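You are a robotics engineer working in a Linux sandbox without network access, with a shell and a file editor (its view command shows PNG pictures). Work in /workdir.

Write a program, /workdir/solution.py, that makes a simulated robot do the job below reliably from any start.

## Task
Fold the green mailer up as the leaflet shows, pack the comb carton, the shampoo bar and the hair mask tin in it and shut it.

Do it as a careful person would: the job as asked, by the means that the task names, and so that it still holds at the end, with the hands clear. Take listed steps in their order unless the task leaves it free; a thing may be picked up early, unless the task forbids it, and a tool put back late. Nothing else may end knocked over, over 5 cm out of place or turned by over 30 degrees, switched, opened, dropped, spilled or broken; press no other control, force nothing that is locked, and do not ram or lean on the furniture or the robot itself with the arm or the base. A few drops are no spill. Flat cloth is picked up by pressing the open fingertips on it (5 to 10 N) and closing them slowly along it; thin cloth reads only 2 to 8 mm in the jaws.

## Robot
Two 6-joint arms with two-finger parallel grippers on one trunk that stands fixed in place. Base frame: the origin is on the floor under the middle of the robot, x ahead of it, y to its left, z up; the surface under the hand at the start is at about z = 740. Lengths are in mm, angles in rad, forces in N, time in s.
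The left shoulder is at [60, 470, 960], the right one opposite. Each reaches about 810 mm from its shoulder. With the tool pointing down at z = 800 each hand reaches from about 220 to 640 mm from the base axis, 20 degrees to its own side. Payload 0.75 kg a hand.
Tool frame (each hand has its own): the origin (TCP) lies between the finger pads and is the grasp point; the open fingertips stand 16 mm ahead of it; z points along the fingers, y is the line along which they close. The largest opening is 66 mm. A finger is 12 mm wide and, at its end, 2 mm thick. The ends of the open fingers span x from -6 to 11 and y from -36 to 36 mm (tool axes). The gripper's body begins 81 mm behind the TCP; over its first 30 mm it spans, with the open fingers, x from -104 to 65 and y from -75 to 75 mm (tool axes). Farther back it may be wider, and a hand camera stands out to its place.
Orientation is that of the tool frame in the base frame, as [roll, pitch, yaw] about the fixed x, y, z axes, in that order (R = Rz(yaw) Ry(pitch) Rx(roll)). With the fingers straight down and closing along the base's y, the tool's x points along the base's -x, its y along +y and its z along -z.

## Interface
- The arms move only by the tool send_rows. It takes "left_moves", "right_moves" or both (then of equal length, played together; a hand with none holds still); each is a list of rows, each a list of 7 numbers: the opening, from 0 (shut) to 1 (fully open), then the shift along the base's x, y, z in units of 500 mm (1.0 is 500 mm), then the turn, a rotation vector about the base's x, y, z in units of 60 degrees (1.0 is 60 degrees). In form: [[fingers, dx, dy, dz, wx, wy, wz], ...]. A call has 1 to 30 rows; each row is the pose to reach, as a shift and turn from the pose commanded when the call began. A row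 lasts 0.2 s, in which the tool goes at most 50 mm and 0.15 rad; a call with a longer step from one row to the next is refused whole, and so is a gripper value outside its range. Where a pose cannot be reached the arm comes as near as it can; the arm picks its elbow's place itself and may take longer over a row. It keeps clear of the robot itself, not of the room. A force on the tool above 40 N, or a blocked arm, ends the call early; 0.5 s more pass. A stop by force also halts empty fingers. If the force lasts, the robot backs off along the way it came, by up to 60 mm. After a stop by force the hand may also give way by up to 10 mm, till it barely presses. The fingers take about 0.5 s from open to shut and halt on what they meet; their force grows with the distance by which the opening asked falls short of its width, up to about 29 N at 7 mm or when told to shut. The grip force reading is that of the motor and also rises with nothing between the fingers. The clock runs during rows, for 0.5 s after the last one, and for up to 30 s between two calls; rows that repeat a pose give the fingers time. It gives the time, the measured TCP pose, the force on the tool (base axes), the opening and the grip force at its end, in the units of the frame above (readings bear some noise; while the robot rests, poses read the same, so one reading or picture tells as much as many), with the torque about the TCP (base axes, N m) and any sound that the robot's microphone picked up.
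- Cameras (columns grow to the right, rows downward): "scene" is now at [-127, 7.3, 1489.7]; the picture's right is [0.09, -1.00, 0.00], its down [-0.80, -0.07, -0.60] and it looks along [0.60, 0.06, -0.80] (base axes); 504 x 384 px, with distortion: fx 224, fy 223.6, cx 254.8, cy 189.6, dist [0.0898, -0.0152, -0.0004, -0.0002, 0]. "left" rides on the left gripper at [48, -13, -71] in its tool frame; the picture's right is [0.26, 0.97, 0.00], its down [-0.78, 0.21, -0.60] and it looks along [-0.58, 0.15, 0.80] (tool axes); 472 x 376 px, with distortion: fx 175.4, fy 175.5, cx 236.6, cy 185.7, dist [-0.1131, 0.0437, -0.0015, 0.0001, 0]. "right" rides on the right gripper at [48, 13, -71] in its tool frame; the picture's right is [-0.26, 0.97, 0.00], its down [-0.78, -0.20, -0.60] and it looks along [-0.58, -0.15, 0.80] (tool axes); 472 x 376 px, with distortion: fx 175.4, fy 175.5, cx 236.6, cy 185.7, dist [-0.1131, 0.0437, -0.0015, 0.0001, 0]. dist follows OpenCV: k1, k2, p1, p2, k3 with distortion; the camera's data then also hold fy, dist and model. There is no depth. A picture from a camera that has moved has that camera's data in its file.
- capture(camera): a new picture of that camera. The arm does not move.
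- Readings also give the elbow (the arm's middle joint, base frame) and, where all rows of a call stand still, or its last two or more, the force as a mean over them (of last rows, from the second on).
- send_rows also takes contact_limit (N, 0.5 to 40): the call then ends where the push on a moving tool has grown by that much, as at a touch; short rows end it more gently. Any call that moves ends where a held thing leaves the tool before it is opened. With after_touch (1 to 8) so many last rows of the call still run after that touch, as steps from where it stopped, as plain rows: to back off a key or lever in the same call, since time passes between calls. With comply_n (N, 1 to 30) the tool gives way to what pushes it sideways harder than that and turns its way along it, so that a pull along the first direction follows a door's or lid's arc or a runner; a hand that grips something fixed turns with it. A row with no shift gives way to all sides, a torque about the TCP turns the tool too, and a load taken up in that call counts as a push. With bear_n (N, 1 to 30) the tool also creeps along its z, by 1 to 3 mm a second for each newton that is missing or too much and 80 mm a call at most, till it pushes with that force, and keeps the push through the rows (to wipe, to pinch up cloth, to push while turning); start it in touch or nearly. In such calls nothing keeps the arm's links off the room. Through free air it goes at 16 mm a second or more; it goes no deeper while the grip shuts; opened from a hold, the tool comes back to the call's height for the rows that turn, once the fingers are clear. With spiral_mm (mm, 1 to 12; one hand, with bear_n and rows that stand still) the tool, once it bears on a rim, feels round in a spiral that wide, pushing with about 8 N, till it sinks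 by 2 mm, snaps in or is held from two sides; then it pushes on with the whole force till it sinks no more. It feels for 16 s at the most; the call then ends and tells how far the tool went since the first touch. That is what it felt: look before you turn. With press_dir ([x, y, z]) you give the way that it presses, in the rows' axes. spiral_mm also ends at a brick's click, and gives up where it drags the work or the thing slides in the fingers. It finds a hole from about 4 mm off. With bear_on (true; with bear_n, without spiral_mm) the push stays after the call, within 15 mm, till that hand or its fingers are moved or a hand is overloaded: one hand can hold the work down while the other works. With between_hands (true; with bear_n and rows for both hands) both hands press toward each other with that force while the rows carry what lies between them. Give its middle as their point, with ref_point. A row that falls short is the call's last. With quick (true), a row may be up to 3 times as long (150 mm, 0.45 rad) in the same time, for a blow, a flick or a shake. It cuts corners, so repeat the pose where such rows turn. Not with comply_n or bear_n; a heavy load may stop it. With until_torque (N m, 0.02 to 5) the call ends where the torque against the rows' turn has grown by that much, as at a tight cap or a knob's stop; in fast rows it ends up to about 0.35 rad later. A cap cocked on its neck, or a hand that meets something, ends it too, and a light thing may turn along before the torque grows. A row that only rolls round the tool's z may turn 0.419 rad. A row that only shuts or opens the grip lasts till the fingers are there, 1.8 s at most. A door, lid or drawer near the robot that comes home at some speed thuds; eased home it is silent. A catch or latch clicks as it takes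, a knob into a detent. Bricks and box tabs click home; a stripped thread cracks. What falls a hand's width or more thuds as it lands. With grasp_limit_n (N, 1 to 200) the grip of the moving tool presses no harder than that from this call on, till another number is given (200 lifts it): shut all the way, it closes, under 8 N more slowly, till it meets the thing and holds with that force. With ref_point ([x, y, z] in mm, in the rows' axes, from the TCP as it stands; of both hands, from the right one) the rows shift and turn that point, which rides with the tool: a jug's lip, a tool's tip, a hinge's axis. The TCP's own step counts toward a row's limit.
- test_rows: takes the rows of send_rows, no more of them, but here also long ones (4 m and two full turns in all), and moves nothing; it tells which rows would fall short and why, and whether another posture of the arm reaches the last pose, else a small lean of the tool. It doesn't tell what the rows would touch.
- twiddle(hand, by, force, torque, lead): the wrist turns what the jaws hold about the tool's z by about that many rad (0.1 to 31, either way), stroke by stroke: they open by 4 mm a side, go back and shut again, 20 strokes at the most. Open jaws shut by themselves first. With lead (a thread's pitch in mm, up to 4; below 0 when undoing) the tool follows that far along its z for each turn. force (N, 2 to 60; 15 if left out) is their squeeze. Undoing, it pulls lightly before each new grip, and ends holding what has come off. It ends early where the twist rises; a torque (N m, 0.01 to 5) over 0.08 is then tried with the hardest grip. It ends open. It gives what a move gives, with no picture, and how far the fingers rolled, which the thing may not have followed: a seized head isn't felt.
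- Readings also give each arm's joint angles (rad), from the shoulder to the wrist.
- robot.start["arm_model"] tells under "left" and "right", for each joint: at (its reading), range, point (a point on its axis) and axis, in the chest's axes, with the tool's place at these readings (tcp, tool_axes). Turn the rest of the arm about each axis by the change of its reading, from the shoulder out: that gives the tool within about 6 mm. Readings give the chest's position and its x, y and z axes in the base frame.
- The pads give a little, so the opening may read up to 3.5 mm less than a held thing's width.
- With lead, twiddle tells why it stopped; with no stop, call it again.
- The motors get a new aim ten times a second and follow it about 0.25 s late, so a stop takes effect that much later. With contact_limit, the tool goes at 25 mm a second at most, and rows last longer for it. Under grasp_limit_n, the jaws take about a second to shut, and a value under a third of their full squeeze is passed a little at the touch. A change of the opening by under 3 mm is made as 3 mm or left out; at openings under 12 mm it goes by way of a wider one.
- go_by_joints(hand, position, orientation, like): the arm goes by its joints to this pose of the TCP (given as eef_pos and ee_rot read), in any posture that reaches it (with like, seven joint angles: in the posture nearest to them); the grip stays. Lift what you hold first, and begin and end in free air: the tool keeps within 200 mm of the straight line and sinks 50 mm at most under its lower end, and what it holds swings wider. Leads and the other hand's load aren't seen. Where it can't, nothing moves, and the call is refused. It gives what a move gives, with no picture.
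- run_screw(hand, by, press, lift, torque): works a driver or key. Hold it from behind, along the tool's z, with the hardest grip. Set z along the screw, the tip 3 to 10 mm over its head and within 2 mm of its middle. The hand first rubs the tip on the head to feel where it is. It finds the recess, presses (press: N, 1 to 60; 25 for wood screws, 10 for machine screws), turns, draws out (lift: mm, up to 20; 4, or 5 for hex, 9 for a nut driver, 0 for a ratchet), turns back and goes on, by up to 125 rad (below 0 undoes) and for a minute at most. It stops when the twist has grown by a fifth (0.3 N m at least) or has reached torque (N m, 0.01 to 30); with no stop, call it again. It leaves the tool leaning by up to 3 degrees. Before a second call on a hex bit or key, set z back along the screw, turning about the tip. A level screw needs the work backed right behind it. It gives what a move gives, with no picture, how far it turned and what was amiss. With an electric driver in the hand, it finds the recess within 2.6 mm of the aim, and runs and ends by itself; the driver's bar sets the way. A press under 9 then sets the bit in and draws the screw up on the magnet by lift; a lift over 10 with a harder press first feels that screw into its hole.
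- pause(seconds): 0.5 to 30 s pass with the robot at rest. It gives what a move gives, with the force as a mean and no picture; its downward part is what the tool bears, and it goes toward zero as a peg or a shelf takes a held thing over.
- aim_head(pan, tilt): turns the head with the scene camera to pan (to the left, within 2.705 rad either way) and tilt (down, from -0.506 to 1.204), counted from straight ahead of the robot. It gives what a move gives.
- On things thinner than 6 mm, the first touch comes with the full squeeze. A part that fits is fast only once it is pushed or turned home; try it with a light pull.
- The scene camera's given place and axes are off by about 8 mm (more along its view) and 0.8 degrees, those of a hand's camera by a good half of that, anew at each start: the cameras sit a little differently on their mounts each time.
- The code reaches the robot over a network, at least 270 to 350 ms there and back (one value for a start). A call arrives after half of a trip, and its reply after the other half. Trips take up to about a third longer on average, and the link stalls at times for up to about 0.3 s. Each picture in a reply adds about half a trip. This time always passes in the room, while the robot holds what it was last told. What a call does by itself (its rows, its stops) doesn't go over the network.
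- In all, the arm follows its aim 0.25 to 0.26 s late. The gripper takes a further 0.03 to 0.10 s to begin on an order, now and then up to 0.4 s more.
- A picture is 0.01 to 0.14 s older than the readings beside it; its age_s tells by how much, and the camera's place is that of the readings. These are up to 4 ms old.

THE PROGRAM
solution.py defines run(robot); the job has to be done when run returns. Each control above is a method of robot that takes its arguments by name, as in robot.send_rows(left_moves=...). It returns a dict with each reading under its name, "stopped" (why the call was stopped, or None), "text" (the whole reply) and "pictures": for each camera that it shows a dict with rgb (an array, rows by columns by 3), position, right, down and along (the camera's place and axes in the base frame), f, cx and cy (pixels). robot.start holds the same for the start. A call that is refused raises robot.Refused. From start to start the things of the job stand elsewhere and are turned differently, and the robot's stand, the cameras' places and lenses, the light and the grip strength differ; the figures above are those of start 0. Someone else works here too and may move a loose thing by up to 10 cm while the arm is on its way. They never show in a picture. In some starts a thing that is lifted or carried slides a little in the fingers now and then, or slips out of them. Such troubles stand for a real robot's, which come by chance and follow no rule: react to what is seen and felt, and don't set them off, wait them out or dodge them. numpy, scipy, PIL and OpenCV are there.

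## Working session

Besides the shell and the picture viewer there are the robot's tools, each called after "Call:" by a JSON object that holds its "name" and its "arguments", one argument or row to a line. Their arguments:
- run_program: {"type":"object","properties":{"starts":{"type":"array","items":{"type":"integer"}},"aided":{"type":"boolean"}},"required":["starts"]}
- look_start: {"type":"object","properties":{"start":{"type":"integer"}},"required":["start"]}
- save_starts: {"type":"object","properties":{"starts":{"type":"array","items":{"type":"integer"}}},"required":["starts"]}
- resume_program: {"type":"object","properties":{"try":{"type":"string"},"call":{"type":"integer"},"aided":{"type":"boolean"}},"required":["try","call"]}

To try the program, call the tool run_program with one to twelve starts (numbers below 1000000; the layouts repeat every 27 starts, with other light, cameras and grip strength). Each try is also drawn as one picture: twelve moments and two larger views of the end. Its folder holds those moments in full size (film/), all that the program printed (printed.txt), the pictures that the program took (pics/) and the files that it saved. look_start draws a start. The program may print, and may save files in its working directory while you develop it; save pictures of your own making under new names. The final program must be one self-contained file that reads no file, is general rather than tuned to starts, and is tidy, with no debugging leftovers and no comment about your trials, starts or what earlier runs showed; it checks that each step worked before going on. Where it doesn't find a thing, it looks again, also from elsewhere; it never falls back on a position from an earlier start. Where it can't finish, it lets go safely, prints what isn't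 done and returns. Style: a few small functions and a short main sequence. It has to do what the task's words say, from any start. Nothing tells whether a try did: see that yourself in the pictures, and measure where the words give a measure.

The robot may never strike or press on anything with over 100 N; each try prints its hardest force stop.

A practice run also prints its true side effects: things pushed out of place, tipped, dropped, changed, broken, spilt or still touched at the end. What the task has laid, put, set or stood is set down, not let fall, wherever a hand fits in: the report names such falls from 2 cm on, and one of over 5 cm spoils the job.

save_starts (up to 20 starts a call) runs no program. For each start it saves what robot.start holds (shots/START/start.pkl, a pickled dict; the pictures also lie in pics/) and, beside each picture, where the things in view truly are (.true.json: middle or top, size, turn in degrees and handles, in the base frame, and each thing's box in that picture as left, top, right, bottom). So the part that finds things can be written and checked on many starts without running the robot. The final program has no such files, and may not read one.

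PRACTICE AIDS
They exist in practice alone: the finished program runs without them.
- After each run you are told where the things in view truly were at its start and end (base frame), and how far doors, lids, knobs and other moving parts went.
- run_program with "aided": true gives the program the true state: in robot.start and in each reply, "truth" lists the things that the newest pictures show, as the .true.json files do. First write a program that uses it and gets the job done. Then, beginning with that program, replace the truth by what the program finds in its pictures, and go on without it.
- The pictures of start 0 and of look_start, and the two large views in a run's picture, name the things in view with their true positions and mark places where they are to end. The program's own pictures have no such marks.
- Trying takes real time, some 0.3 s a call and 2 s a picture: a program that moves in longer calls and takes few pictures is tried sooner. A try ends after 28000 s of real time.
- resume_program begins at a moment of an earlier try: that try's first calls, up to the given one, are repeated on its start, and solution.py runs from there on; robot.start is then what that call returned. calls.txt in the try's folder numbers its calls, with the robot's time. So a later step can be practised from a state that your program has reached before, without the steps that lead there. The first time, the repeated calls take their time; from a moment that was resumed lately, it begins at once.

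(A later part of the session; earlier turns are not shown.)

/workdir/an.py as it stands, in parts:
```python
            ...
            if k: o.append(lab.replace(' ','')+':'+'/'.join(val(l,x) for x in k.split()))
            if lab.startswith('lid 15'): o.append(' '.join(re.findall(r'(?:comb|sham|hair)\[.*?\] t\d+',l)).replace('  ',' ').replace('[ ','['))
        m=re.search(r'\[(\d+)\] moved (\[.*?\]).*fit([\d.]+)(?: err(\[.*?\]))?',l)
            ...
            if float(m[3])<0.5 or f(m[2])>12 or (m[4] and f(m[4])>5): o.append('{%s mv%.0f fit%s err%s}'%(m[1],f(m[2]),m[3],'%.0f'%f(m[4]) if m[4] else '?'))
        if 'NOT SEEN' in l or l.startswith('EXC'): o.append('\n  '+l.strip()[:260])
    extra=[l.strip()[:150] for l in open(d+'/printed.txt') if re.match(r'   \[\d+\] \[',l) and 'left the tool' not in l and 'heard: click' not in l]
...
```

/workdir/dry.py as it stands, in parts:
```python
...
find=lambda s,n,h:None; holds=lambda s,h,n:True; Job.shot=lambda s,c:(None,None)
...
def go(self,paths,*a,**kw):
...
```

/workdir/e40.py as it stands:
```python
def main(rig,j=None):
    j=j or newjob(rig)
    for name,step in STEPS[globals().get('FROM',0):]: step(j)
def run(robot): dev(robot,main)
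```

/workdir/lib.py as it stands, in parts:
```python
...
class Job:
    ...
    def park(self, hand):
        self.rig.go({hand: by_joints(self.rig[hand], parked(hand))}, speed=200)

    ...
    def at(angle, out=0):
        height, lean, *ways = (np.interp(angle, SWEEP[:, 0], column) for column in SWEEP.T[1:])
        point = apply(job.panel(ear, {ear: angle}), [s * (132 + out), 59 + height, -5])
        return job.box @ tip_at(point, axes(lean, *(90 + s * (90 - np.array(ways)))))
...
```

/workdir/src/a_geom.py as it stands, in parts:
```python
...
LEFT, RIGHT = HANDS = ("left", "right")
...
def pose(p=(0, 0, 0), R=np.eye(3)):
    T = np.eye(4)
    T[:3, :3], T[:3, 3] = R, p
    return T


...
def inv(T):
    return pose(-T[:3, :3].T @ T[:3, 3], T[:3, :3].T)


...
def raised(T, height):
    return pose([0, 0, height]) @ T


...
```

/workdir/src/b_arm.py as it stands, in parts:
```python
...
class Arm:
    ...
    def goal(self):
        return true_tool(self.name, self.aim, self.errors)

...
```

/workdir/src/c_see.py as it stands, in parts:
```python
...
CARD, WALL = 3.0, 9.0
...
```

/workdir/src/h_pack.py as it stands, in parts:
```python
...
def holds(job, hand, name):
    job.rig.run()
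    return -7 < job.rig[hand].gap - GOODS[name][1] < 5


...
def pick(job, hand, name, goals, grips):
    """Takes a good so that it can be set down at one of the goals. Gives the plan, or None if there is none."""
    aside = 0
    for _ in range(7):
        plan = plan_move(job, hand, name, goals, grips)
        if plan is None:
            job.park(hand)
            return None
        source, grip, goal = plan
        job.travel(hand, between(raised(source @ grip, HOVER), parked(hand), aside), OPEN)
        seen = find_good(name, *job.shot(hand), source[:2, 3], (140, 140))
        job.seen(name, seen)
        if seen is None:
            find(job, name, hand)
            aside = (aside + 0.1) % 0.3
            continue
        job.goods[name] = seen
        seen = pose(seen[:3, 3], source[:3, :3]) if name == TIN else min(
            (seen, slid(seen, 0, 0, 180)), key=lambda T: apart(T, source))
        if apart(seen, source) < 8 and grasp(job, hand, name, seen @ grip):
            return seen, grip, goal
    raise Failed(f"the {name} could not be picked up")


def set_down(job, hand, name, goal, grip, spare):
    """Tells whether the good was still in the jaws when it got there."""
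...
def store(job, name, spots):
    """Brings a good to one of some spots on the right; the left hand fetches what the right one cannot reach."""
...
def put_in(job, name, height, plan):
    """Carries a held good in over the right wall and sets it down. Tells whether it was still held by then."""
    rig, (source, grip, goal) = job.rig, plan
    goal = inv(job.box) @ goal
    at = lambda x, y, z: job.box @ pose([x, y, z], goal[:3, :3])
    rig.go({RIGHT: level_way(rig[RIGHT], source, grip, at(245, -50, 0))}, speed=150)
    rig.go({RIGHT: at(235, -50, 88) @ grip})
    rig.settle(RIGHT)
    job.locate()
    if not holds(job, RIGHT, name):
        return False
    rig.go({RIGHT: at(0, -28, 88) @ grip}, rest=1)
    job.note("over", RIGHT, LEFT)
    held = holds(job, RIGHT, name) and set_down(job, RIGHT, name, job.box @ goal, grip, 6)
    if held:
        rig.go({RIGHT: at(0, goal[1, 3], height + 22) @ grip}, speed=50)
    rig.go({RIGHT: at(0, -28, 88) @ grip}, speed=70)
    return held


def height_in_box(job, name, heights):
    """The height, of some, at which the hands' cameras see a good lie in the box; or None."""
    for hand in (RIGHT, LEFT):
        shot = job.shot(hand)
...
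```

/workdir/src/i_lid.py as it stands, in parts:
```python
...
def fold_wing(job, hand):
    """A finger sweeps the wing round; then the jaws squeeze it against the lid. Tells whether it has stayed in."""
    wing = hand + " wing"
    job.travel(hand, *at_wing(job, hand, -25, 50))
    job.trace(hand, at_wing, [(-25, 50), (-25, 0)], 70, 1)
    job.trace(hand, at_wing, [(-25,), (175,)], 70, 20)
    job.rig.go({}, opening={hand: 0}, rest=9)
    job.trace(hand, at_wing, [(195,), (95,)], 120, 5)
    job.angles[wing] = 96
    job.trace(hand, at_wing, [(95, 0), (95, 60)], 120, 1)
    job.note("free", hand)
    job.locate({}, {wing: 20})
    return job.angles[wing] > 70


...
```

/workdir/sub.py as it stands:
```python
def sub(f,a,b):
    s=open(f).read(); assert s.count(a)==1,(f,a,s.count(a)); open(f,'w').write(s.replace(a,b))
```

```bash
cd /workdir && sed -n 60,500p src_v4/e_fold.py
```

```text
        require(self.share > 0.25, "the mailer is not to be seen in the shape that it should have")

    def hover(self, hand, place, opening, doubts={}):
        """Goes to a pose that place() gives from the mailer's, and follows the mailer if it has moved."""
        for _ in range(3):
            aim = place()
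            self.travel(hand, aim, opening)
            self.locate(HANDS, doubts)
            if apart(aim, place()) < 8:
                return

    def pinch(self, hand, thickness=CARD):
        """Shuts the jaws and tells whether card of that thickness is between them."""
        self.rig.go({}, opening={hand: 0}, rest=4)
        self.rig.run()
        return -2.2 < self.rig[hand].gap - thickness < 3

    def travel(self, hand, T, opening):
        self.rig.go({hand: by_joints(self.rig[hand], T)}, speed=200, opening={hand: opening})
        self.rig.settle(hand)

    def park(self, hand):
        self.rig.go({hand: by_joints(self.rig[hand], parked(hand))}, speed=200)

    def back_off(self, hand, distance=50, opening=None):
        arm = self.rig[hand]
        self.rig.go({}, push={hand: [0, 0, 0]})
        if opening is not None:
            self.rig.go({}, opening={hand: opening}, rest=4)
        self.rig.go({hand: arm.goal @ pose([0, 0, -distance])})

    def hold_floor(self, hand, x, y, R, force=17):
        self.travel(hand, self.box @ tip_at([x, y, 85], R), 0)
        self.rig.go({hand: self.box @ tip_at([x, y, 2], R)})
        self.rig.go({}, push={hand: [0, 0, -force]}, rest=1)

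    def peel_ear(self):
        """One fingertip presses beside the right back ear's crease, the other lifts its edge by friction."""
        rig, ear = self.rig, "right back ear"
        grip = lambda angle, z, shift: pose([0, 0, z]) @ self.on(ear, {ear: angle}) @ tip_at(
            [146.5 - shift, 88, 0], axes(2.9, 180, 270), TIP - 30 * Y)
        self.hover(RIGHT, lambda: grip(-1.5, 30, 0), 60)
        top = max(a for a in range(25, 51, 5) if a == 25 or margin(rig[RIGHT].joints(grip(a, 6, 0))) > 0.06)
        rig.go({RIGHT: grip(-1.5, -1, 0)}, speed=40)
        rig.go({}, push={RIGHT: [0, 0, -11]}, rest=1)
        self.note("down")
        rig.go({RIGHT: lambda u: grip(mix(-1.5, 2, u), -2, 2 * u)}, speed=4, opening={RIGHT: 40})
        rig.go({RIGHT: lambda u: grip(mix(2, top, u), -2, 2.5)}, speed=60)
        rig.run(grasp_limit_n=7)
        self.note("peeled %d" % top, RIGHT)
        rig.go({RIGHT: grip(top, 6, 2.5)}, opening={RIGHT: rig[RIGHT].gap + 6}, push={RIGHT: [0, 0, 0]}, rest=1)
        rig.go({RIGHT: grip(top / 2, 55, 0)})
        rig.run(grasp_limit_n=200)
        self.angles[ear] = 18
        self.locate(HANDS, {ear: 12})
        return self.angles[ear] > 8

    def ear_grip(self, angle, radius=37):
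        ear = "right back ear"
        return self.on(ear, {ear: angle}) @ tip_at([90 + radius, 88, 1.5], axes(90, 180, 270))

    def pinch_ear(self):
        rig, R = self.rig, axes(50, 180, 270)
        low = lambda x, z: self.box @ tip_at([x, 88, z], R, lower_tip(R, 26))
        self.travel(RIGHT, low(152, 30), 26)
        rig.go({RIGHT: low(150, 5)}, speed=60)
        rig.go({RIGHT: low(129, 5)}, speed=40)
        self.note("under", RIGHT)
        rig.go({RIGHT: self.ear_grip(40)}, speed=20, opening={RIGHT: 0}, rest=2)
        self.note("pinched", RIGHT)
        require(self.pinch(RIGHT), "the ear is not in the jaws")
        if min(rig[RIGHT].joints(self.ear_grip(angle))[4] for angle in range(40, 91, 5)) < 0.3:
            self.carry(RIGHT, slid(self.box, 0, 0, 16), 645)
        rig.go({RIGHT: lambda u: self.ear_grip(mix(40, 90, u))})
        self.angles["right back ear"] = 90

    def carry(self, hand, goal, limit=None, lift=4):
        """Slides the held mailer over the table."""
        grip, start = inv(self.box) @ self.rig[hand].goal, self.box
        def way(u):
            box = between(start, goal, u)
            back = min(0, limit - apply(box, RIM)[:, 0].max()) if limit else 0
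            return pose([back, 0, lift * min(1, 8 * u, 8 - 8 * u)]) @ box @ grip
        self.rig.go({hand: way}, speed=70)
        self.box = way(1) @ inv(grip)

    def tilt(self, hand, point, axis, degrees, grip):
        """Tips the held mailer about a line of its own frame."""
        self.rig.go({hand: self.box @ pose(point, rot(axis, degrees)) @ pose(-np.array(point, float)) @ grip}, speed=50)

    def raise_front_wall(self):
        rig, R, x = self.rig, axes(50, 55, -35), -24
        grip = inv(self.box) @ rig[RIGHT].goal
        rig.go({RIGHT: self.ear_grip(120)}, rest=3)
        rig.go({RIGHT: self.box @ grip})
        low = lambda y, z: self.box @ tip_at([x, y, z], R, lower_tip(R, 40))
        self.travel(LEFT, low(-150, 35), 40)
        self.tilt(RIGHT, [0, 300, 0], X, -3.2, grip)
        rig.go({LEFT: low(-148, 4)}, speed=60)
        self.note("lifted", "scene", LEFT)
        rig.go({LEFT: low(-117, 4)}, speed=50)
        self.tilt(RIGHT, [0, 300, 0], X, 0, grip)
        self.back_off(RIGHT, 45, 24)
        self.angles.update({"front": 10, "right back ear": 59})
        self.box = self.box @ pose([-3, 4, 0])
        self.hold_floor(RIGHT, -12, 45, axes(25, -125, -35))
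        self.locate(HANDS, {"front": 8, "right back ear": 10})
        arc = lambda angle, opening: self.box @ tip_at(apply(
            panel_poses({"front": angle})["front"], [x, np.interp(angle, [75, 135], [-117, -123]), -1]), R, lower_tip(R, opening))
        rig.go({LEFT: lambda u: arc(mix(10, 70, u), 40)}, speed=70)
        rig.go({LEFT: arc(75, 22)}, opening={LEFT: 22})
        self.angles["front"] = 70
        self.locate(HANDS, {"front": 10})
        self.keep()
        rig.go({LEFT: lambda u: arc(mix(75, 135, u), 22)}, speed=70)
        rig.go({LEFT: lambda u: arc(mix(135, 150, u), 22)}, speed=30, rest=1)
        for force in (10, 20, 29):
            rig.go({}, push={LEFT: self.box[:3, :3] @ [0, 0.35 * force, -0.94 * force]}, rest=force // 4)
        self.note("over", RIGHT)
        self.angles.update({"front": 90, "left front ear": -38, "right front ear": -38})
        rig.go({LEFT: lambda u: arc(mix(145, 80, u), 22)}, speed=100, push={LEFT: [0, 0, 0]})
        self.back_off(LEFT, 70)
        self.back_off(RIGHT, 100)
        self.locate(HANDS, {"front": 12, "left front ear": 8, "right front ear": 8})
        require(self.angles["front"] > 78, "the front wall does not stay up")

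    def back_grip(self, angle, lean=66, out=0):
        return self.on("back", {"back": angle}) @ tip_at([90, 66, 39], axes(lean, -90, 90)) @ pose([0, 0, -out])

    def raise_back_wall(self):
        """The right hand swings the wall up by its ear, and goes on holding that ear."""
        rig, ear = self.rig, "right back ear"
        aside = lambda x, z=0: self.box @ pose([x, 0, z]) @ inv(self.box)
        self.travel(RIGHT, aside(14, 45) @ self.back_grip(0, out=20), 60)
        stop = lambda y, z: self.box @ tip_at([50, y, z], axes(50, 62, -28))
        self.travel(LEFT, stop(-105, 40), 0)
        self.locate(HANDS, {ear: 10})
        rig.go({RIGHT: aside(14) @ self.back_grip(0)})
        self.angles[ear] = 90
        rig.go({RIGHT: self.back_grip(0)}, speed=30, opening={RIGHT: 30})
        require(self.pinch(RIGHT), "the ear is not in the jaws")
        rig.go({LEFT: stop(-75, 10)}, speed=60)
        rig.go({LEFT: stop(-64, 10)}, speed=25, rest=1)
        self.note("pinched", RIGHT, LEFT)
        for angle, force in ((45, 0), (70, 5), (92, 10)):
            start, self.angles["back"] = self.angles.get("back", 0), angle
            rig.go({RIGHT: lambda u: self.back_grip(mix(start, angle, u))}, speed=60, push={RIGHT: [0, 0, -force]})
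            self.note("back %d" % angle, LEFT, RIGHT)
            if angle == 45:
                self.back_off(LEFT, 100)
        self.angles["back"] = 90

    def swing_back(self, angle, force=0):
        """Turns the back wall by its held ear; the table bears the floor."""
        start = self.angles["back"]
        grip = inv(self.on("back", {})) @ self.rig[RIGHT].goal
        self.rig.go({RIGHT: lambda u: self.on("back", {"back": mix(start, angle, u)}) @ grip}, speed=70,
                    push={RIGHT: [0, 0, -min(force, 7)]})
        self.rig.go({}, push={RIGHT: [0, 0, -force]}, rest=1)
        self.angles["back"] = angle

    def fold_back_ear(self, hand):
        """Shut fingertips push the ear in from under the lid's wing, far enough for it to stay."""
        rig, s, ear = self.rig, -SIDE[hand], hand + " back ear"
        def at(angle, out=0):
            height, lean, *ways = (np.interp(angle, SWEEP[:, 0], column) for column in SWEEP.T[1:])
            point = apply(panel_poses({**self.angles, ear: angle})[ear], [s * (132 + out), 59 + height, -5])
            return self.box @ tip_at(point, axes(lean, *(90 + s * (90 - np.array(ways)))))
        start = self.angles.get(ear, 0) - 16
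        self.travel(hand, pose([0, 0, 40]) @ at(start, 25), 0)
        rig.go({hand: at(start)})
        for end, wall, force in ((65, 92, 22), (110, 82, 4), (165, 92, 22)):
            if hand == LEFT:
                self.swing_back(wall, force)
            self.angles[ear] = end
            rig.go({hand: lambda u: at(mix(start, end, u))}, speed=70, rest=5 * (end == 165))
            self.note("ear %d" % end, hand)
            start = end
        self.angles[ear] = 95
        rig.go({hand: lambda u: at(mix(165, 110, u))})
        rig.go({hand: pose([0, 0, 60]) @ at(105)})
        self.locate([hand], {"back": 3})

    def fold_front_ear(self, hand, most=162):
        """Pinches the ear from above and turns it in, far enough for it to stay."""
        rig, ear = self.rig, hand + " front ear"
        grip = lambda angle, up=0: pose([0, 0, up]) @ self.on(ear, {ear: angle}) @ tip_at(
            [-SIDE[hand] * 129, -110, 1.5], rot(Z, SIDE[hand] * 11) @ axes(90, 90, 0))
        start = self.angles.get(ear, 0)
        self.travel(hand, grip(start, 45), 44)
        self.locate(HANDS, {ear: 8, "front": 3})
        start = self.angles[ear]
        rig.go({hand: grip(start)}, speed=60)
        require(self.pinch(hand), "the ear is not in the jaws")
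        self.note("pinched", hand)
        for a, b in ((start, 45), (45, 100), (100, 140), (140, most)):
            self.angles[ear] = b
            rig.go({hand: lambda u: grip(mix(a, b, u))}, rest=5 * (b == most))
            self.note("ear %d" % b, hand)
        self.angles[ear] = 85
        rig.go({hand: lambda u: grip(mix(most, 85, u))})
        self.angles["front"], front = 92, self.angles["front"]
        rig.go({hand: grip(85)}, speed=40, rest=1)
        rig.go({}, opening={hand: 14}, rest=2)
        rig.go({hand: grip(85, 45)})
        self.angles["front"] = front
        self.note("done", hand)

    def side_pose(self, hand, x, z, lean=43, opening=0):
        """The tool with its inner fingertip x out from the middle and z high, leaning outwards."""
        s = -SIDE[hand]
        R = rot(X, 8) @ axes(lean, 90 + 90 * s, 90 - s * np.interp(lean, [0, 30, 43], [0, 35, 90]))
        return self.box @ tip_at([s * x, -10, z], R, TIP - s * np.sign(R[0, 1]) * opening / 2 * Y)

    def follow(self, hand, keys, steps):
        for u in np.arange(1, steps + 1) / steps:
            key = through(keys, u)
            self.rig.go({hand: self.side_pose(hand, *key)}, speed=100, opening={hand: key[3]})

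    def curl_side(self, hand):
        rig, s = self.rig, -SIDE[hand]
        other = HANDS[hand == LEFT]
        outer, top, inner = (f"{hand} {name}" for name in ("outer", "top", "inner"))
        at = lambda *key: self.side_pose(hand, *key)
        arc = lambda angle, r: (96 + r * cos(angle), r * sin(angle), 43, 0)
        grip = inv(self.box) @ rig[other].goal
        self.travel(hand, at(262, 45), 0)
        self.tilt(other, [-s * 93, 0, 0], Y, -s * 5, grip)
        rig.go({hand: at(258, 5)}, speed=60)
        rig.go({hand: at(230, 5)}, speed=50)
        rig.go({hand: at(*arc(12, 132))}, speed=50)
        self.tilt(other, [-s * 93, 0, 0], Y, 0, grip)
        self.note("under", hand)
        self.angles[outer] = 90
        self.follow(hand, [arc(*point) for point in ((12, 132), (28, 126), (42, 110), (55, 85), (68, 62), (80, 58), (92, 55))], 18)
        self.note("outer", hand)
        self.follow(hand, [arc(92, 55), (100, 112, 34, 0), (98, 114, 30, 64)], 8)
        self.angles.update({top: 45, inner: 45})
        self.follow(hand, [(98, 114, 30, 64), (75, 110, 28, 64), (52, 97, 25, 64), (38, 80, 22, 64)], 9)
        self.note("over", hand, other)
        self.angles.update({top: 90, inner: 90})
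        self.keep()

    def lock_side(self, hand):
        """The jaws squeeze the inner wall against the outer one, and push it down till both tabs have clicked."""
        rig = self.rig
        rig.heard = ""
        if hand == LEFT:
            self.swing_back(90, 12)
        self.follow(hand, [(38, 80, 22, 64), (35, 60, 14, 63), (37, 38, 6, 60), (44, 22, 2, 53), (56, 11, 0, 40),
                           (66, 8, 0, 30), (73, 8, 0, 23)], 18)
        self.note("squeezed", hand)
        rig.go({hand: self.side_pose(hand, 85, 20, 0, 10)}, speed=50, opening={hand: 7}, rest=4)
        self.note("shut", hand)
        rig.go({}, push={hand: [0, 0, -20]}, rest=5)
        self.note("pushed", hand)
        self.angles.update({hand + " top": 81, hand + " inner": 99, hand + " front ear": 90, hand + " back ear": 90})
        self.back_off(hand, 90, 30)
        self.keep()
        for y, force in ((-8, 20), (-8, 30), (-30, 30), (15, 30)):
            if rig.heard.count("click") >= 2:
                break
            on_top = lambda z: self.box @ tip_at([-SIDE[hand] * 86, y, z], axes(20, 90, 90 + 90 * SIDE[hand]))
            self.travel(hand, on_top(100), 0)
            self.note("above", hand)
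            rig.go({hand: on_top(75)}, speed=40)
            rig.go({}, push={hand: [0, 0, -force]}, rest=4)
            self.note("pressed", hand)
            rig.go({hand: on_top(100)}, push={hand: [0, 0, 0]})
            self.note("off", hand)
        require(rig.heard.count("click") >= 2, "the side wall's tabs have not clicked")

    def hold_deep(self, hand):
        self.travel(hand, self.side_pose(hand, 88.5, 100, 0), 30)
        self.rig.go({hand: self.side_pose(hand, 88.5, 22, 0)}, speed=70)
        require(self.pinch(hand, 9), "the side wall is not in the jaws")
        self.note("held", hand)

    def hold_wall(self, hand, force=10):
        grip = lambda out: self.box @ tip_at([-SIDE[hand] * 88.5, -30, 54], axes(26, 90, 90)) @ pose([0, 0, -out])
        self.hover(hand, lambda: grip(65), 36)
        self.rig.go({hand: grip(0)}, speed=60)
        require(self.pinch(hand, 9), "the side wall is not in the jaws")
        self.rig.go({}, push={hand: [0, 0, -force]}, rest=1)

    def crease_tuck(self, hand):
        """Bends the tuck by its side edge."""
        rig, s = self.rig, -SIDE[hand]
        grip = lambda angle, out=0: self.on("tuck", {"tuck": angle}) @ tip_at(
            [s * 51, 270, 1.5], axes(90, 270 - 60 * s, 270 - 150 * s)) @ pose([0, 0, -out])
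        self.travel(hand, grip(0, 60), 50)
        rig.go({hand: grip(0)}, speed=60)
        require(self.pinch(hand), "the tuck is not in the jaws")
        self.note("pinched", hand)
        for a, b in ((0, 60), (60, 120)):
            self.angles["tuck"] = b
            rig.go({hand: lambda u: grip(mix(a, b, u))}, rest=3)
            self.note("tuck %d" % b, hand)
        self.angles["tuck"] = 65
        rig.go({hand: lambda u: grip(mix(120, 65, u))})
        rig.go({}, opening={hand: 20}, rest=2)
        rig.go({hand: grip(65, 70)})
        self.note("tuck", hand)

    def astride(self, hand, lid, tuck, pitch, r, up=0):
        """The tool with one fingertip on the tuck, r from its crease, and one on the lid; and its opening."""
        s = -SIDE[hand]
        tip = apply(panel_poses({**self.angles, "lid": lid, "tuck": tuck})["tuck"], [s * 20, 245 + r, -1.5])
        R = rot(X, pitch) @ axes(20, 90 + 90 * s, 90 - 90 * s)
        opening = min(OPEN, (r * sin(tuck) + 3) / cos(lid - pitch))
        return self.box @ tip_at(tip + up * Z, R, TIP - np.sign(R[1, 1]) * opening / 2 * Y), opening

    def trace(self, hand, shape, keys, speed=70):
        """Goes through the poses and openings that shape gives along a line of keys."""
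        for u in np.linspace(0, 1, 4 * len(keys) - 3)[1:]:
            T, opening = shape(hand, *through(keys, u))
            self.rig.go({hand: T}, speed=speed, opening={hand: opening})

    def on_lid(self, hand, lid, pitch, opening, up=0):
        """The tool with its hind fingertip on the lid; and its opening."""
        s = -SIDE[hand]
        tip = apply(panel_poses({**self.angles, "lid": lid})["lid"], [s * 20, 207, -1.5])
        R = rot(X, pitch) @ axes(20, 90 + 90 * s, 90 - 90 * s)
        return self.box @ tip_at(tip + up * Z, R, TIP + np.sign(R[1, 1]) * opening / 2 * Y), opening

    def shut_lid(self, hand):
        """The jaws come down astride the bent tuck, steer it in behind the front wall, and press the lid home."""
        rig = self.rig
        self.travel(hand, *self.astride(hand, 0, 62, 0, 46, 30))
        keys = [(0, 62, 0, 46, 30), (0, 62, 0, 46, 0), (5, 95, 0, 44, 0), (15, 124, 0, 41, 0), (30, 126, 0, 38, 0),
                (45, 126, 17, 38, 0), (58, 126, 28, 38, 0), (66, 124, 33, 37, 0)]
        for a, b in zip(keys, keys[1:]):
            self.trace(hand, self.astride, [a, b], 50)
            rig.go({}, push={hand: [0, 0, -5]})
            self.note("lid %d %d" % b[:2], hand)
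        self.trace(hand, self.on_lid, [(66, 33, 40), (68, 10, 66)], 40)
        self.note("opened", hand, LEFT)
        self.trace(hand, self.on_lid, [(68, 10, 66), (80, 10, 66), (90, 10, 66)], 30)
        self.note("90", hand, LEFT)
        rig.go({}, push={hand: [0, 0, -12]}, rest=6)
        self.note("push", hand, LEFT)
        rig.go({}, push={hand: [0, 0, 0]}, rest=1)
        rig.go({hand: self.on_lid(hand, 90, 10, 66, 60)[0]}, speed=40)
        self.note("off", hand, LEFT, "scene")

    def fold_wing(self, hand):
        """From the side, the front finger sweeps the wing round; then the jaws squeeze it against the lid."""
        rig, s, wing = self.rig, -SIDE[hand], hand + " wing"
        def at(angle, out=0):
            tip = apply(panel_poses({**self.angles, wing: angle})[wing], [s * 128, 184, -1.5])
            R = axes(75, 90 + 90 * s, 90 + 90 * s)
            opening = np.clip(64 - tip[1] + (175 - angle) / 6, 0, OPEN)
            return self.box @ tip_at(tip, R, TIP - np.sign(R[1, 1]) * opening / 2 * Y) @ pose([0, 0, -out]), opening
        self.travel(hand, *at(-25, 50))
        for angle in range(-25, 176, 10):
            T, opening = at(angle)
            self.angles[wing] = max(angle, 0)
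            rig.go({hand: T}, speed=70, opening={hand: opening})
            if angle in (45, 95, 135):
                self.note("wing %d" % angle, hand)
        rig.go({}, opening={hand: 0}, rest=6)
        self.note("flat", hand)
        for angle in range(175, 85, -20):
            T, opening = at(angle)
            rig.go({hand: T}, opening={hand: opening})
        self.angles[wing] = 95
        rig.go({hand: at(95, 50)[0]})
        self.note("free", hand)

    def watch(self, hand):
        """Puts a free hand where its camera sees the mailer's side."""
        s = -SIDE[hand]
        self.travel(hand, self.box @ tip_at([s * 190, -20, 130], axes(20, 90 + s * 50, 90 - s * 40)), 0)

    def raise_walls(self):
        require(any(self.peel_ear() for _ in range(4)), "the ear could not be lifted off the table")
        self.pinch_ear()
        self.carry(RIGHT, STATION_FRONT, 645)
        self.locate()
        self.raise_front_wall()
        self.keep()
        self.raise_back_wall()
        self.swing_back(46)
        self.keep()

    def left_side(self):
        self.carry(RIGHT, STATION[LEFT], lift=6)
        self.watch(LEFT)
        self.swing_back(92, 22)
        self.locate()
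        self.fold_back_ear(LEFT)
        self.swing_back(50, 2)
        self.fold_front_ear(LEFT)
        self.swing_back(80, 4)
        self.locate(HANDS, {"back": 4})
        self.keep()
        self.curl_side(LEFT)
        self.lock_side(LEFT)
        self.hold_deep(LEFT)
        self.keep()

    def right_side(self):
        rig = self.rig
        self.back_off(RIGHT, 70, 16)
        self.angles["right back ear"] = 65
        self.locate(HANDS, {"back": 4, "right back ear": 10})
        rig.go({}, push={LEFT: [0, 0, 0]}, rest=1)
        self.carry(LEFT, STATION[LEFT], lift=2)
        rig.go({}, push={LEFT: [0, 0, -10]}, rest=1)
        self.locate()
        self.fold_back_ear(RIGHT)
        self.fold_front_ear(RIGHT)
        self.keep()
        rig.go({}, push={LEFT: [0, 0, 0]}, rest=1)
        self.park(RIGHT)
        self.carry(LEFT, STATION[RIGHT])
        rig.go({}, push={LEFT: [0, 0, -6]}, rest=1)
        self.watch(RIGHT)
        self.locate(HANDS, {"back": 3})
        self.curl_side(RIGHT)
        self.lock_side(RIGHT)
        self.angles.update({"front": 89, "back": 89})
        self.keep()
```

```bash
cd /workdir && cat sub.py && python3 - <<'E'
from sub import sub
sub('src/h_pack.py','''    """Carries a held good in over the right wall and sets it down. Tells whether it was still held by then."""''','''    """Carries a held good in over the right wall and sets it down. Tells whether it is in the box."""''')
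sub('src/h_pack.py','''    held = holds(job, RIGHT, name) and set_down(job, RIGHT, name, job.box @ goal, grip, 6)
    if held:
        rig.go({RIGHT: at(0, goal[1, 3], height + 22) @ grip}, speed=50)
    rig.go({RIGHT: at(0, -28, 88) @ grip}, speed=70)
    return held
''','''    held = holds(job, RIGHT, name)
    if held:
        held = set_down(job, RIGHT, name, job.box @ goal, grip, 6)
        rig.go({RIGHT: at(0, goal[1, 3], height + 22) @ grip}, speed=50)
        rig.go({RIGHT: at(0, -28, 88) @ grip}, speed=70)
    job.inside(name, height)
    inside = held or height_in_box(job, name, (height, CARD)) is not None
    rig.go({RIGHT: at(235, -50, 88) @ grip}, speed=150)
    return inside
''')
sub('src/h_pack.py','''        if plan is None:
            store(job, name, job.bare)
            continue
        done = put_in(job, name, height, plan)
        job.inside(name, height)
        done = done or height_in_box(job, name, (height, CARD)) is not None
        job.rig.go({RIGHT: raised(job.box @ pose([235, -22, 0]) @ inv(job.box) @ job.rig[RIGHT].goal, 0)}, speed=150)
        if done:
            return
        job.park(RIGHT)
        find(job, name, RIGHT)
''','''        if plan is None:
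            store(job, name, job.bare)
        elif put_in(job, name, height, plan):
            return
        else:
            job.park(RIGHT)
            find(job, name, RIGHT)
''')
sub('src/i_lid.py','[(195,), (95,)], 120, 5)','[(175,), (95,)], 120, 8)')
sub('an.py',"if lab.startswith('lid 15'): o.append","if lab.startswith('tuck'): o.append")
sub('an.py',"        if 'NOT SEEN' in l","        if 'ALT' in l: o.append('A'+re.search(r'ALT (\\S+)',l)[1].replace('0.','.'))\n        if l.startswith('   inside'): o.append('in:'+l.split()[-1])\n        if 'NOT SEEN' in l")
E
python3 dry.py e40.py L 0 | tail -20; ./build.sh e40.py
```

```text
def sub(f,a,b):
    s=open(f).read(); assert s.count(a)==1,(f,a,s.count(a)); open(f,'w').write(s.replace(a,b))
  197s ear 165 {'hh': 26, 'r.fing-back': 1, 'r.fing-lid': 2, 'r.fing-right wing': 5, 'r.rail-lid': 7, 'r.rail-right wing': 0, 'r.cam-lid': 0, 'r.cam-tuck': 5, 'r.cam-right wing': 0, 'r.mount-front': 9, 'r.mount-right front ear': 6} 
  224s ear 162 {'hh': 29, 'r.fing-back': 0, 'r.fing-lid': 0, 'r.fing-right wing': 0, 'r.rail-lid': 0, 'r.rail-right wing': 0, 'r.body-lid': 0, 'r.body-tuck': 0, 'r.body-right wing': 0, 'r.mount-lid': 5, 'r.mount-tuck': 4, 'r.mount-right wing': 8, 'r.cam-lid': 0, 'r.cam-right wing': 0, 'l.fing-front': 0} 
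  229s done {'l.fing-front': 0} 
  243s outer {'l.low': 19} 
  254s pushed {'r.mount-right front ear': 9} 
  286s ear 165 {'hh': 24, 'r.fing-right wing': 9} 
  303s ear 162 {'hh': 26, 'r.fing-front': 0} 
  309s done {'r.fing-front': 0} 
  331s outer {'r.low': 19, 'r.fing-right wing': 9, 'r.rail-tuck': 4, 'l.fing-front': 0} 
  341s pushed {'hh': 28} 
  354s off {'hh': 28} 
  367s keep {'l.cam-lid': 0, 'l.cam-left wing': 1} 
  391s down comb carton {'r.rail-lid': 2} 
  406s lifted shampoo bar {'r.fing-front': 8, 'r.fing-lid': 6, 'r.rail-lid': 0} 
  479s tuck {'l.fing-front': 4, 'r.rail-right wing': 5, 'r.fing-tuck': 0} 
  498s free {'r.fing-right wing': 0, 'r.rail-right wing': 0, 'r.fing-lid': 1, 'r.cam-right wing': 5, 'r.mount-right wing': 2} 
  536s free {'r.fing-front': 4, 'l.fing-left wing': 0, 'l.rail-left wing': 0, 'l.fing-lid': 1, 'l.cam-left wing': 5, 'l.mount-left wing': 2} 
  567s lid 66 124 {'r.fing-tuck': 0, 'r.fing-lid': 0, 'r.rail-tuck': 0, 'r.cam-tuck': 0} 
  582s end {'r.rail-tuck': 0, 'r.fing-right wing': 1, 'r.rail-right wing': 0, 'r.fing-tuck': 0} 
0 rows time 582
```

Call:
{"name": "run_program", "arguments": {
  "starts": [116,117,118],
  "aided": true
}}

```text
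start 116: the program ran to its end; ended at 532 s after 201 calls; force stops 0; side effects: order box right back ear is still touched; picture: runs/072_start116/film.png
truly, at the start (base frame, mm): green mailer middle [353.0, -99.0, 741.0], turned -116.0 degrees; comb carton middle [586.0, 181.0, 748.0], turned -138.0 degrees; green mailer inside top [357.0, -101.0, 743.0], turned -116.0 degrees; shampoo bar middle [316.0, 224.0, 750.0], turned 36.0 degrees; hair mask tin middle [472.0, 226.0, 749.0], turned 7.0 degrees; green mailer left inner wall middle [445.0, 85.0, 741.0], turned to 0.0 degrees (shut 90.0, open 0.0); green mailer front wall middle [269.0, -57.0, 741.0], turned to 0.0 degrees (shut 90.0, open 0.0); green mailer left outer wall middle [411.0, 16.0, 741.0], turned to -0.0 degrees (shut 90.0, open 0.0); green mailer back wall middle [438.0, -141.0, 741.0], turned to -0.0 degrees (shut 90.0, open 0.0); green mailer left front ear middle [322.0, 46.0, 741.0], turned to -0.0 degrees (shut 90.0, open 0.0); green mailer left wall top middle [428.0, 51.0, 741.0], turned to 0.0 degrees (shut 90.0, open 0.0); green mailer left back ear middle [488.0, -36.0, 741.0], turned to 0.0 degrees (shut 90.0, open 0.0); green mailer right outer wall middle [296.0, -215.0, 741.0], turned to -0.0 degrees (shut 90.0, open 0.0); green mailer right front ear middle [218.0, -162.0, 741.0], turned to -0.0 degrees (shut 90.0, open 0.0); green mailer right back ear middle [385.0, -245.0, 741.0], turned to 0.0 degrees (shut 90.0, open 0.0); green mailer right wall top middle [278.0, -249.0, 741.0], turned to 0.0 degrees (shut 90.0, open 0.0)
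truly, at the end (base frame, mm): green mailer middle [395.0, -63.0, 742.0], turned -124.0 degrees; comb carton middle [349.0, -774.0, 748.0], turned 80.0 degrees; green mailer inside top [399.0, -65.0, 743.0], turned -124.0 degrees; shampoo bar middle [352.0, -646.0, 750.0], turned -120.0 degrees; green mailer right back ear middle [370.0, -158.0, 775.0], turned to 83.8 degrees (shut 90.0, open 0.0); green mailer right outer wall middle [323.0, -170.0, 742.0], turned to 0.5 degrees (shut 90.0, open 0.0); green mailer left inner wall middle [454.0, 24.0, 815.0], turned to 68.4 degrees (shut 90.0, open 0.0); green mailer right wall top middle [302.0, -202.0, 742.0], turned to 0.0 degrees (shut 90.0, open 0.0); green mailer left lid wing middle [504.0, -5.0, 870.0], turned to -1.5 degrees (shut 90.0, open 0.0); green mailer left wall top middle [472.0, 51.0, 800.0], turned to 40.7 degrees (shut 90.0, open 0.0); green mailer left front ear middle [418.0, 31.0, 777.0], turned to 87.9 degrees (shut 90.0, open 0.0); green mailer right front ear middle [271.0, -114.0, 775.0], turned to -33.8 degrees (shut 90.0, open 0.0); green mailer left back ear middle [472.0, -5.0, 775.0], turned to 87.9 degrees (shut 90.0, open 0.0); green mailer left outer wall middle [460.0, 33.0, 769.0], turned to 51.1 degrees (shut 90.0, open 0.0); green mailer back wall middle [443.0, -96.0, 777.0], turned to 91.4 degrees (shut 90.0, open 0.0); green mailer lid middle [443.0, -95.0, 870.0], turned to -1.3 degrees (shut 90.0, open 0.0)
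truly, parts that move: green mailer left inner wall turns from 90 (shut) to 0 (open) degrees: 0 at the start, 0 to 114.2 on the way, 68.4 at the end; green mailer front wall turns from 90 (shut) to 0 (open) degrees: 0 at the start, 0 to 158.6 on the way, 87.7 at the end; green mailer left outer wall turns from 90 (shut) to 0 (open) degrees: -0 at the start, -0 to 90.4 on the way, 51.1 at the end; green mailer back wall turns from 90 (shut) to 0 (open) degrees: -0 at the start, -0.6 to 92.4 on the way, 91.4 at the end; green mailer left front ear turns from 90 (shut) to 0 (open) degrees: -0 at the start, -69 to 157.1 on the way, 87.9 at the end; green mailer left wall top turns from 90 (shut) to 0 (open) degrees: 0 at the start, 0 to 69 on the way, 40.7 at the end; green mailer left back ear turns from 90 (shut) to 0 (open) degrees: 0 at the start, 0 to 150.7 on the way, 87.9 at the end; green mailer right outer wall turns from 90 (shut) to 0 (open) degrees: -0 at the start, -0.1 to 1.9 on the way, 0.5 at the end

start 117: the program ran to its end; ended at 931 s after 354 calls; force stops 0; side effects: none; picture: runs/072_start117/film.png
truly, at the start (base frame, mm): green mailer middle [345.0, -78.0, 741.0], turned -98.0 degrees; comb carton middle [568.0, 249.0, 748.0], turned 157.0 degrees; green mailer inside top [349.0, -79.0, 743.0], turned -98.0 degrees; shampoo bar middle [432.0, 245.0, 750.0], turned 174.0 degrees; hair mask tin middle [485.0, 117.0, 749.0], turned -18.0 degrees; green mailer left inner wall middle [374.0, 126.0, 741.0], turned to 0.0 degrees (shut 90.0, open 0.0); green mailer left wall top middle [368.0, 88.0, 741.0], turned to 0.0 degrees (shut 90.0, open 0.0); green mailer front wall middle [252.0, -65.0, 741.0], turned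 to 0.0 degrees (shut 90.0, open 0.0); green mailer left outer wall middle [363.0, 50.0, 741.0], turned to -0.0 degrees (shut 90.0, open 0.0); green mailer left front ear middle [269.0, 50.0, 741.0], turned to -0.0 degrees (shut 90.0, open 0.0); green mailer right front ear middle [236.0, -180.0, 741.0], turned to -0.0 degrees (shut 90.0, open 0.0); green mailer right outer wall middle [327.0, -206.0, 741.0], turned to -0.0 degrees (shut 90.0, open 0.0); green mailer back wall middle [439.0, -91.0, 741.0], turned to -0.0 degrees (shut 90.0, open 0.0); green mailer right wall top middle [322.0, -244.0, 741.0], turned to 0.0 degrees (shut 90.0, open 0.0); green mailer left back ear middle [453.0, 24.0, 741.0], turned to 0.0 degrees (shut 90.0, open 0.0); green mailer right back ear middle [421.0, -206.0, 741.0], turned to 0.0 degrees (shut 90.0, open 0.0)
truly, at the end (base frame, mm): green mailer right wall top middle [447.0, -103.0, 813.0], turned to 80.6 degrees (shut 90.0, open 0.0); green mailer left wall top middle [435.0, 77.0, 812.0], turned to 91.6 degrees (shut 90.0, open 0.0); green mailer right outer wall middle [447.0, -107.0, 777.0], turned to 89.7 degrees (shut 90.0, open 0.0); green mailer right inner wall middle [447.0, -100.0, 779.0], turned to 98.8 degrees (shut 90.0, open 0.0); green mailer left outer wall middle [435.0, 80.0, 777.0], turned to 89.6 degrees (shut 90.0, open 0.0); green mailer lid middle [441.0, -13.0, 810.0], turned to 91.2 degrees (shut 90.0, open 0.0); green mailer front wall middle [382.0, -17.0, 777.0], turned to 89.3 degrees (shut 90.0, open 0.0)
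truly, parts that move: green mailer left inner wall turns from 90 (shut) to 0 (open) degrees: 0 at the start, 0 to 107.6 on the way, 87.8 at the end; green mailer left wall top turns from 90 (shut) to 0 (open) degrees: 0 at the start, 0 to 94.1 on the way, 91.6 at the end; green mailer front wall turns from 90 (shut) to 0 (open) degrees: 0 at the start, 0 to 160.4 on the way, 89.3 at the end; green mailer left outer wall turns from 90 (shut) to 0 (open) degrees: -0 at the start, -0 to 90.4 on the way, 89.6 at the end; green mailer left front ear turns from 90 (shut) to 0 (open) degrees: -0 at the start, -75 to 153.7 on the way, 89.5 at the end; green mailer right front ear turns from 90 (shut) to 0 (open) degrees: -0 at the start, -75 to 151.7 on the way, 89.5 at the end; green mailer right outer wall turns from 90 (shut) to 0 (open) degrees: -0 at the start, -0.2 to 90.3 on the way, 89.7 at the end; green mailer back wall turns from 90 (shut) to 0 (open) degrees: -0 at the start, -0.1 to 92.3 on the way, 91.1 at the end

start 118: the program ran to its end; ended at 925 s after 343 calls; force stops 0; side effects: none; picture: runs/072_start118/film.png
truly, at the start (base frame, mm): green mailer middle [327.0, -95.0, 741.0], turned -52.0 degrees; comb carton middle [444.0, 230.0, 748.0], turned -83.0 degrees; green mailer inside top [330.0, -92.0, 743.0], turned -52.0 degrees; shampoo bar middle [557.0, 222.0, 750.0], turned -52.0 degrees; hair mask tin middle [345.0, 185.0, 749.0], turned 160.0 degrees; green mailer front wall middle [253.0, -153.0, 741.0], turned to 0.0 degrees (shut 90.0, open 0.0); green mailer right outer wall middle [407.0, -196.0, 741.0], turned to -0.0 degrees (shut 90.0, open 0.0); green mailer back wall middle [402.0, -36.0, 741.0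], turned to -0.0 degrees (shut 90.0, open 0.0); green mailer right front ear middle [326.0, -244.0, 741.0], turned to -0.0 degrees (shut 90.0, open 0.0); green mailer right back ear middle [472.0, -129.0, 741.0], turned to 0.0 degrees (shut 90.0, open 0.0); green mailer right wall top middle [431.0, -227.0, 741.0], turned to 0.0 degrees (shut 90.0, open 0.0); green mailer left outer wall middle [248.0, 7.0, 741.0], turned to -0.0 degrees (shut 90.0, open 0.0); green mailer left front ear middle [182.0, -61.0, 741.0], turned to -0.0 degrees (shut 90.0, open 0.0); green mailer left back ear middle [329.0, 54.0, 741.0], turned to 0.0 degrees (shut 90.0, open 0.0); green mailer right inner wall middle [454.0, -257.0, 741.0], turned to 0.0 degrees (shut 90.0, open 0.0); green mailer left wall top middle [224.0, 37.0, 741.0], turned to 0.0 degrees (shut 90.0, open 0.0)
truly, at the end (base frame, mm): green mailer right wall top middle [440.0, -104.0, 813.0], turned to 89.4 degrees (shut 90.0, open 0.0); green mailer right outer wall middle [440.0, -107.0, 777.0], turned to 89.6 degrees (shut 90.0, open 0.0); green mailer left wall top middle [434.0, 77.0, 813.0], turned to 87.8 degrees (shut 90.0, open 0.0); green mailer right inner wall middle [440.0, -100.0, 778.0], turned to 90.0 degrees (shut 90.0, open 0.0); green mailer left outer wall middle [434.0, 80.0, 777.0], turned to 89.6 degrees (shut 90.0, open 0.0); green mailer left inner wall middle [434.0, 73.0, 778.0], turned to 91.6 degrees (shut 90.0, open 0.0); green mailer lid middle [437.0, -13.0, 810.0], turned to 91.3 degrees (shut 90.0, open 0.0); green mailer front wall middle [378.0, -15.0, 777.0], turned to 89.3 degrees (shut 90.0, open 0.0)
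truly, parts that move: green mailer front wall turns from 90 (shut) to 0 (open) degrees: 0 at the start, 0 to 160 on the way, 89.3 at the end; green mailer right outer wall turns from 90 (shut) to 0 (open) degrees: -0 at the start, -0.2 to 90.3 on the way, 89.6 at the end; green mailer back wall turns from 90 (shut) to 0 (open) degrees: -0 at the start, -0.5 to 92.2 on the way, 91 at the end; green mailer right front ear turns from 90 (shut) to 0 (open) degrees: -0 at the start, -73.4 to 149.1 on the way, 89.5 at the end; green mailer right back ear turns from 90 (shut) to 0 (open) degrees: 0 at the start, 0 to 161.4 on the way, 89.5 at the end; green mailer right wall top turns from 90 (shut) to 0 (open) degrees: 0 at the start, 0 to 90.6 on the way, 89.4 at the end; green mailer left outer wall turns from 90 (shut) to 0 (open) degrees: -0 at the start, -0 to 90.4 on the way, 89.6 at the end; green mailer left front ear turns from 90 (shut) to 0 (open) degrees: -0 at the start, -73.4 to 154.8 on the way, 89.5 at the end
```

```bash
cd /workdir && python3 an.py; grep -v KEPT runs/072_start116/out.txt | sed -E 's/\[ +/[/g; s/  +/ /g' | cut -c1-260 | tail -22
```

```text
072_start116 peeled50:49 A-.10 over:158 back92:92/88 A-.22 ear165:150/86 A+.00 done:84/-33 outer:76/_/83 pushed:67/112/_/_ pushed:67/112/_/_ pushed:66/113/_/_ A+.24 
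  EXC the left wall's tabs do not hold [('fold_left_side', 1213), ('lock_side', 1191), ('require', 29)] kept ['153', '180', '185', '198']
072_start117 peeled50:50 A-.16 over:160 back92:92/92 A-.20 ear165:164/88 A-.10 done:84/-39 outer:84/_/83 pushed:81/99/_/_ A-.09 off:93/_ ear165:89/161 A-.00 done:89/85 outer:90/89/_ pushed:93/87/76/104 pushed:92/87/80/100 A-.20 off:92/79 over:90 in:3.0 in:None in:39.0 tuck:62 comb[0 -7 11] t0 sham[0 1 29] t0 hair[-2 0 48] t0 free:_/96 {316 mv4 fit0.43 err2} A-.01 free:96/96 A+.07 lid66124:73/102 {352 mv13 fit0.62 err2} A-.09 end:91/88/89/_/96 kept ['242', '295', '336', '339'] [236] ['right hand out of reach, approached as far as the arm can: row 3 (row 3: the arm would meet the other arm; short by 10.0 mm and 0.0 rad)']
072_start118 peeled50:50 A-.19 over:160 back92:90/90 A-.24 ear165:166/89 A-.06 done:85/-37 outer:85/_/80 pushed:69/109/_/_ pushed:80/100/_/_ A-.13 off:89/_ ear165:89/161 A-.01 done:89/83 outer:90/87/_ pushed:89/90/80/100 A-.22 off:89/90 in:None in:19.0 in:39.0 tuck:61 comb[-3 -2 11] t0 sham[-3 -2 28] t0 hair[-4 1 47] t0 free:_/96 A-.01 free:96/95 {325 mv4 fit0.47 err1} A-.04 lid66124:74/101 {341 mv14 fit0.72 err3} A-.06 end:91/_/89/96/95 kept ['238', '292', '328', '331']
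 [122] moved [-4.2 1.2 0.4] fit0.87 err[-0.6 0.2 0.2] rbe 20(16)
 [127] moved [0.8 -1. 0.5] fit0.87 err[0.2 -1.3 1.1]
 [134] moved [1.7 1.6 -0.5] fit0.86 err[-1.3 -0.7 0.5] F 10(9) rbe 56(60)
 [137] moved [-1.8 1.3 -0.8] fit0.64 err[-1.9 -2.9 0.7] F 72(61) ALT -0.10 F0
[139 361s] over box[381, -62, 741] -143 t0 | F158 lfe-69 rfe-69 rbe59 lw1 | l [-21 -4 28] e[-1 -5 -17] F[4 -5 15] g20 | r [-10 46 2] e[3 4 0] F[-1 -4 16] g0
 [142] moved [2.6 4.6 -0.4] fit0.94 err[0.8 0.3 0.3] F 89(89) lfe -35(-34) rfe -35(-34)
 [146] moved [1.3 1.6 0. ] fit0.81 err[2.1 1.9 0.3] rbe 62(60)
[149 383s] back 45 box[379, -62, 742] -142 t0 | F88 B44 lfe-33 rfe-33 rbe89 | l [42 -63 9] e[0 1 -1] F[2 -3 -1] g0 | r [88 37 35] e[-2 -1 2] F[-1 -3 -6] g2
[152 389s] back 92 box[380, -63, 742] -143 t0 | F88 B92 lfe-33 rfe-33 rbe88 | l [3 -132 71] e[0 -2 -3] F[6 -9 -8] g0 | r [91 18 8] e[1 -3 0] F[-2 -2 16] g2
 [158] moved [0.8 3.8 -1.6] fit0.62 err[0.2 -0.6 1. ] B 92(92) ALT -0.22 B28
[162 423s] ear 165 box[396, -67, 742] -123 t0 | F88 B92 lfe-33 rfe-33 lbe150 rbe86 lw1 | l [-51 40 39] e[0 0 -2] F[-6 12 4] g0 | r [89 22 8] e[0 2 1] F[3 -2 27] g2
 [165] moved [-3.4 5.6 -2.5] fit0.65 err[-1.1 -0.8 0.5] B 91(92) lbe 92(99) ALT +0.00 lbe0
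 [170] moved [-1.9 0.6 -0.2] fit0.82 err[-0.8 0. 1.3] lfe -35(-34) F 88(88)
[174 460s] ear 162 box[396, -61, 742] -124 t0 | F84 B51 lfe157 rfe-33 lbe83 rbe83 | l [-51 -47 53] e[2 2 0] F[-9 8 0] g2 | r [92 29 32] e[-1 -3 0] F[2 4 -1] g2
[177 467s] done box[394, -64, 742] -123 t0 | F89 B51 lfe84 rfe-33 lbe83 rbe85 | l [-93 -19 96] e[1 0 0] F[-2 1 -9] g14 | r [92 30 32] e[-1 -2 0] F[5 5 -1] g2
 [180] moved [1.1 -0.3 -0.5] fit0.53 err[-1. 0. 0.8] B 80(82)
[184 486s] outer box[383, -68, 743] -117 t1 | B83 lfe88 rfe-33 lbe87 rbe93 LO76 LT9 LI3 lw1 | l [-99 -11 53] e[-4 -1 -2] F[3 1 3] g0 | r [93 21 15] e[1 0 0] F[-6 -8 8] g2
[189 507s] pushed box[382, -65, 741] -116 t0 | F87 B91 lfe89 rfe-33 lbe89 rbe91 LO90 LT67 LI112 | l [-81 -18 8] e[8 -8 -7] F[-10 6 7] g14 | r [93 19 8] e[1 -1 0] F[-1 -4 5] g2
[193 515s] pushed box[386, -63, 741] -119 t0 | F87 B91 lfe89 rfe-33 lbe89 rbe88 LO90 LT67 LI112 | l [-84 -15 8] e[5 -5 -7] F[6 -11 10] g10 | r [92 16 8] e[0 -3 0] F[-1 0 7] g2
[197 522s] pushed box[391, -63, 741] -122 t0 | F87 B91 lfe89 rfe-33 lbe89 rbe85 LO90 LT66 LI113 | l [-87 -14 10] e[2 -3 -4] F[-7 7 11] g9 | r [92 16 8] e[0 -3 0] F[1 4 8] g2
 [201] moved [-1.4 -2.5 0. ] fit0.55 err[-0.5 -0. 0.8] B 89(91) LO 51(51) LT 43(41) LI 67(68) ALT +0.24 LO51 LT43 LI67
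EXC the left wall's tabs do not hold [('fold_left_side', 1213), ('lock_side', 1191), ('require', 29)]
```

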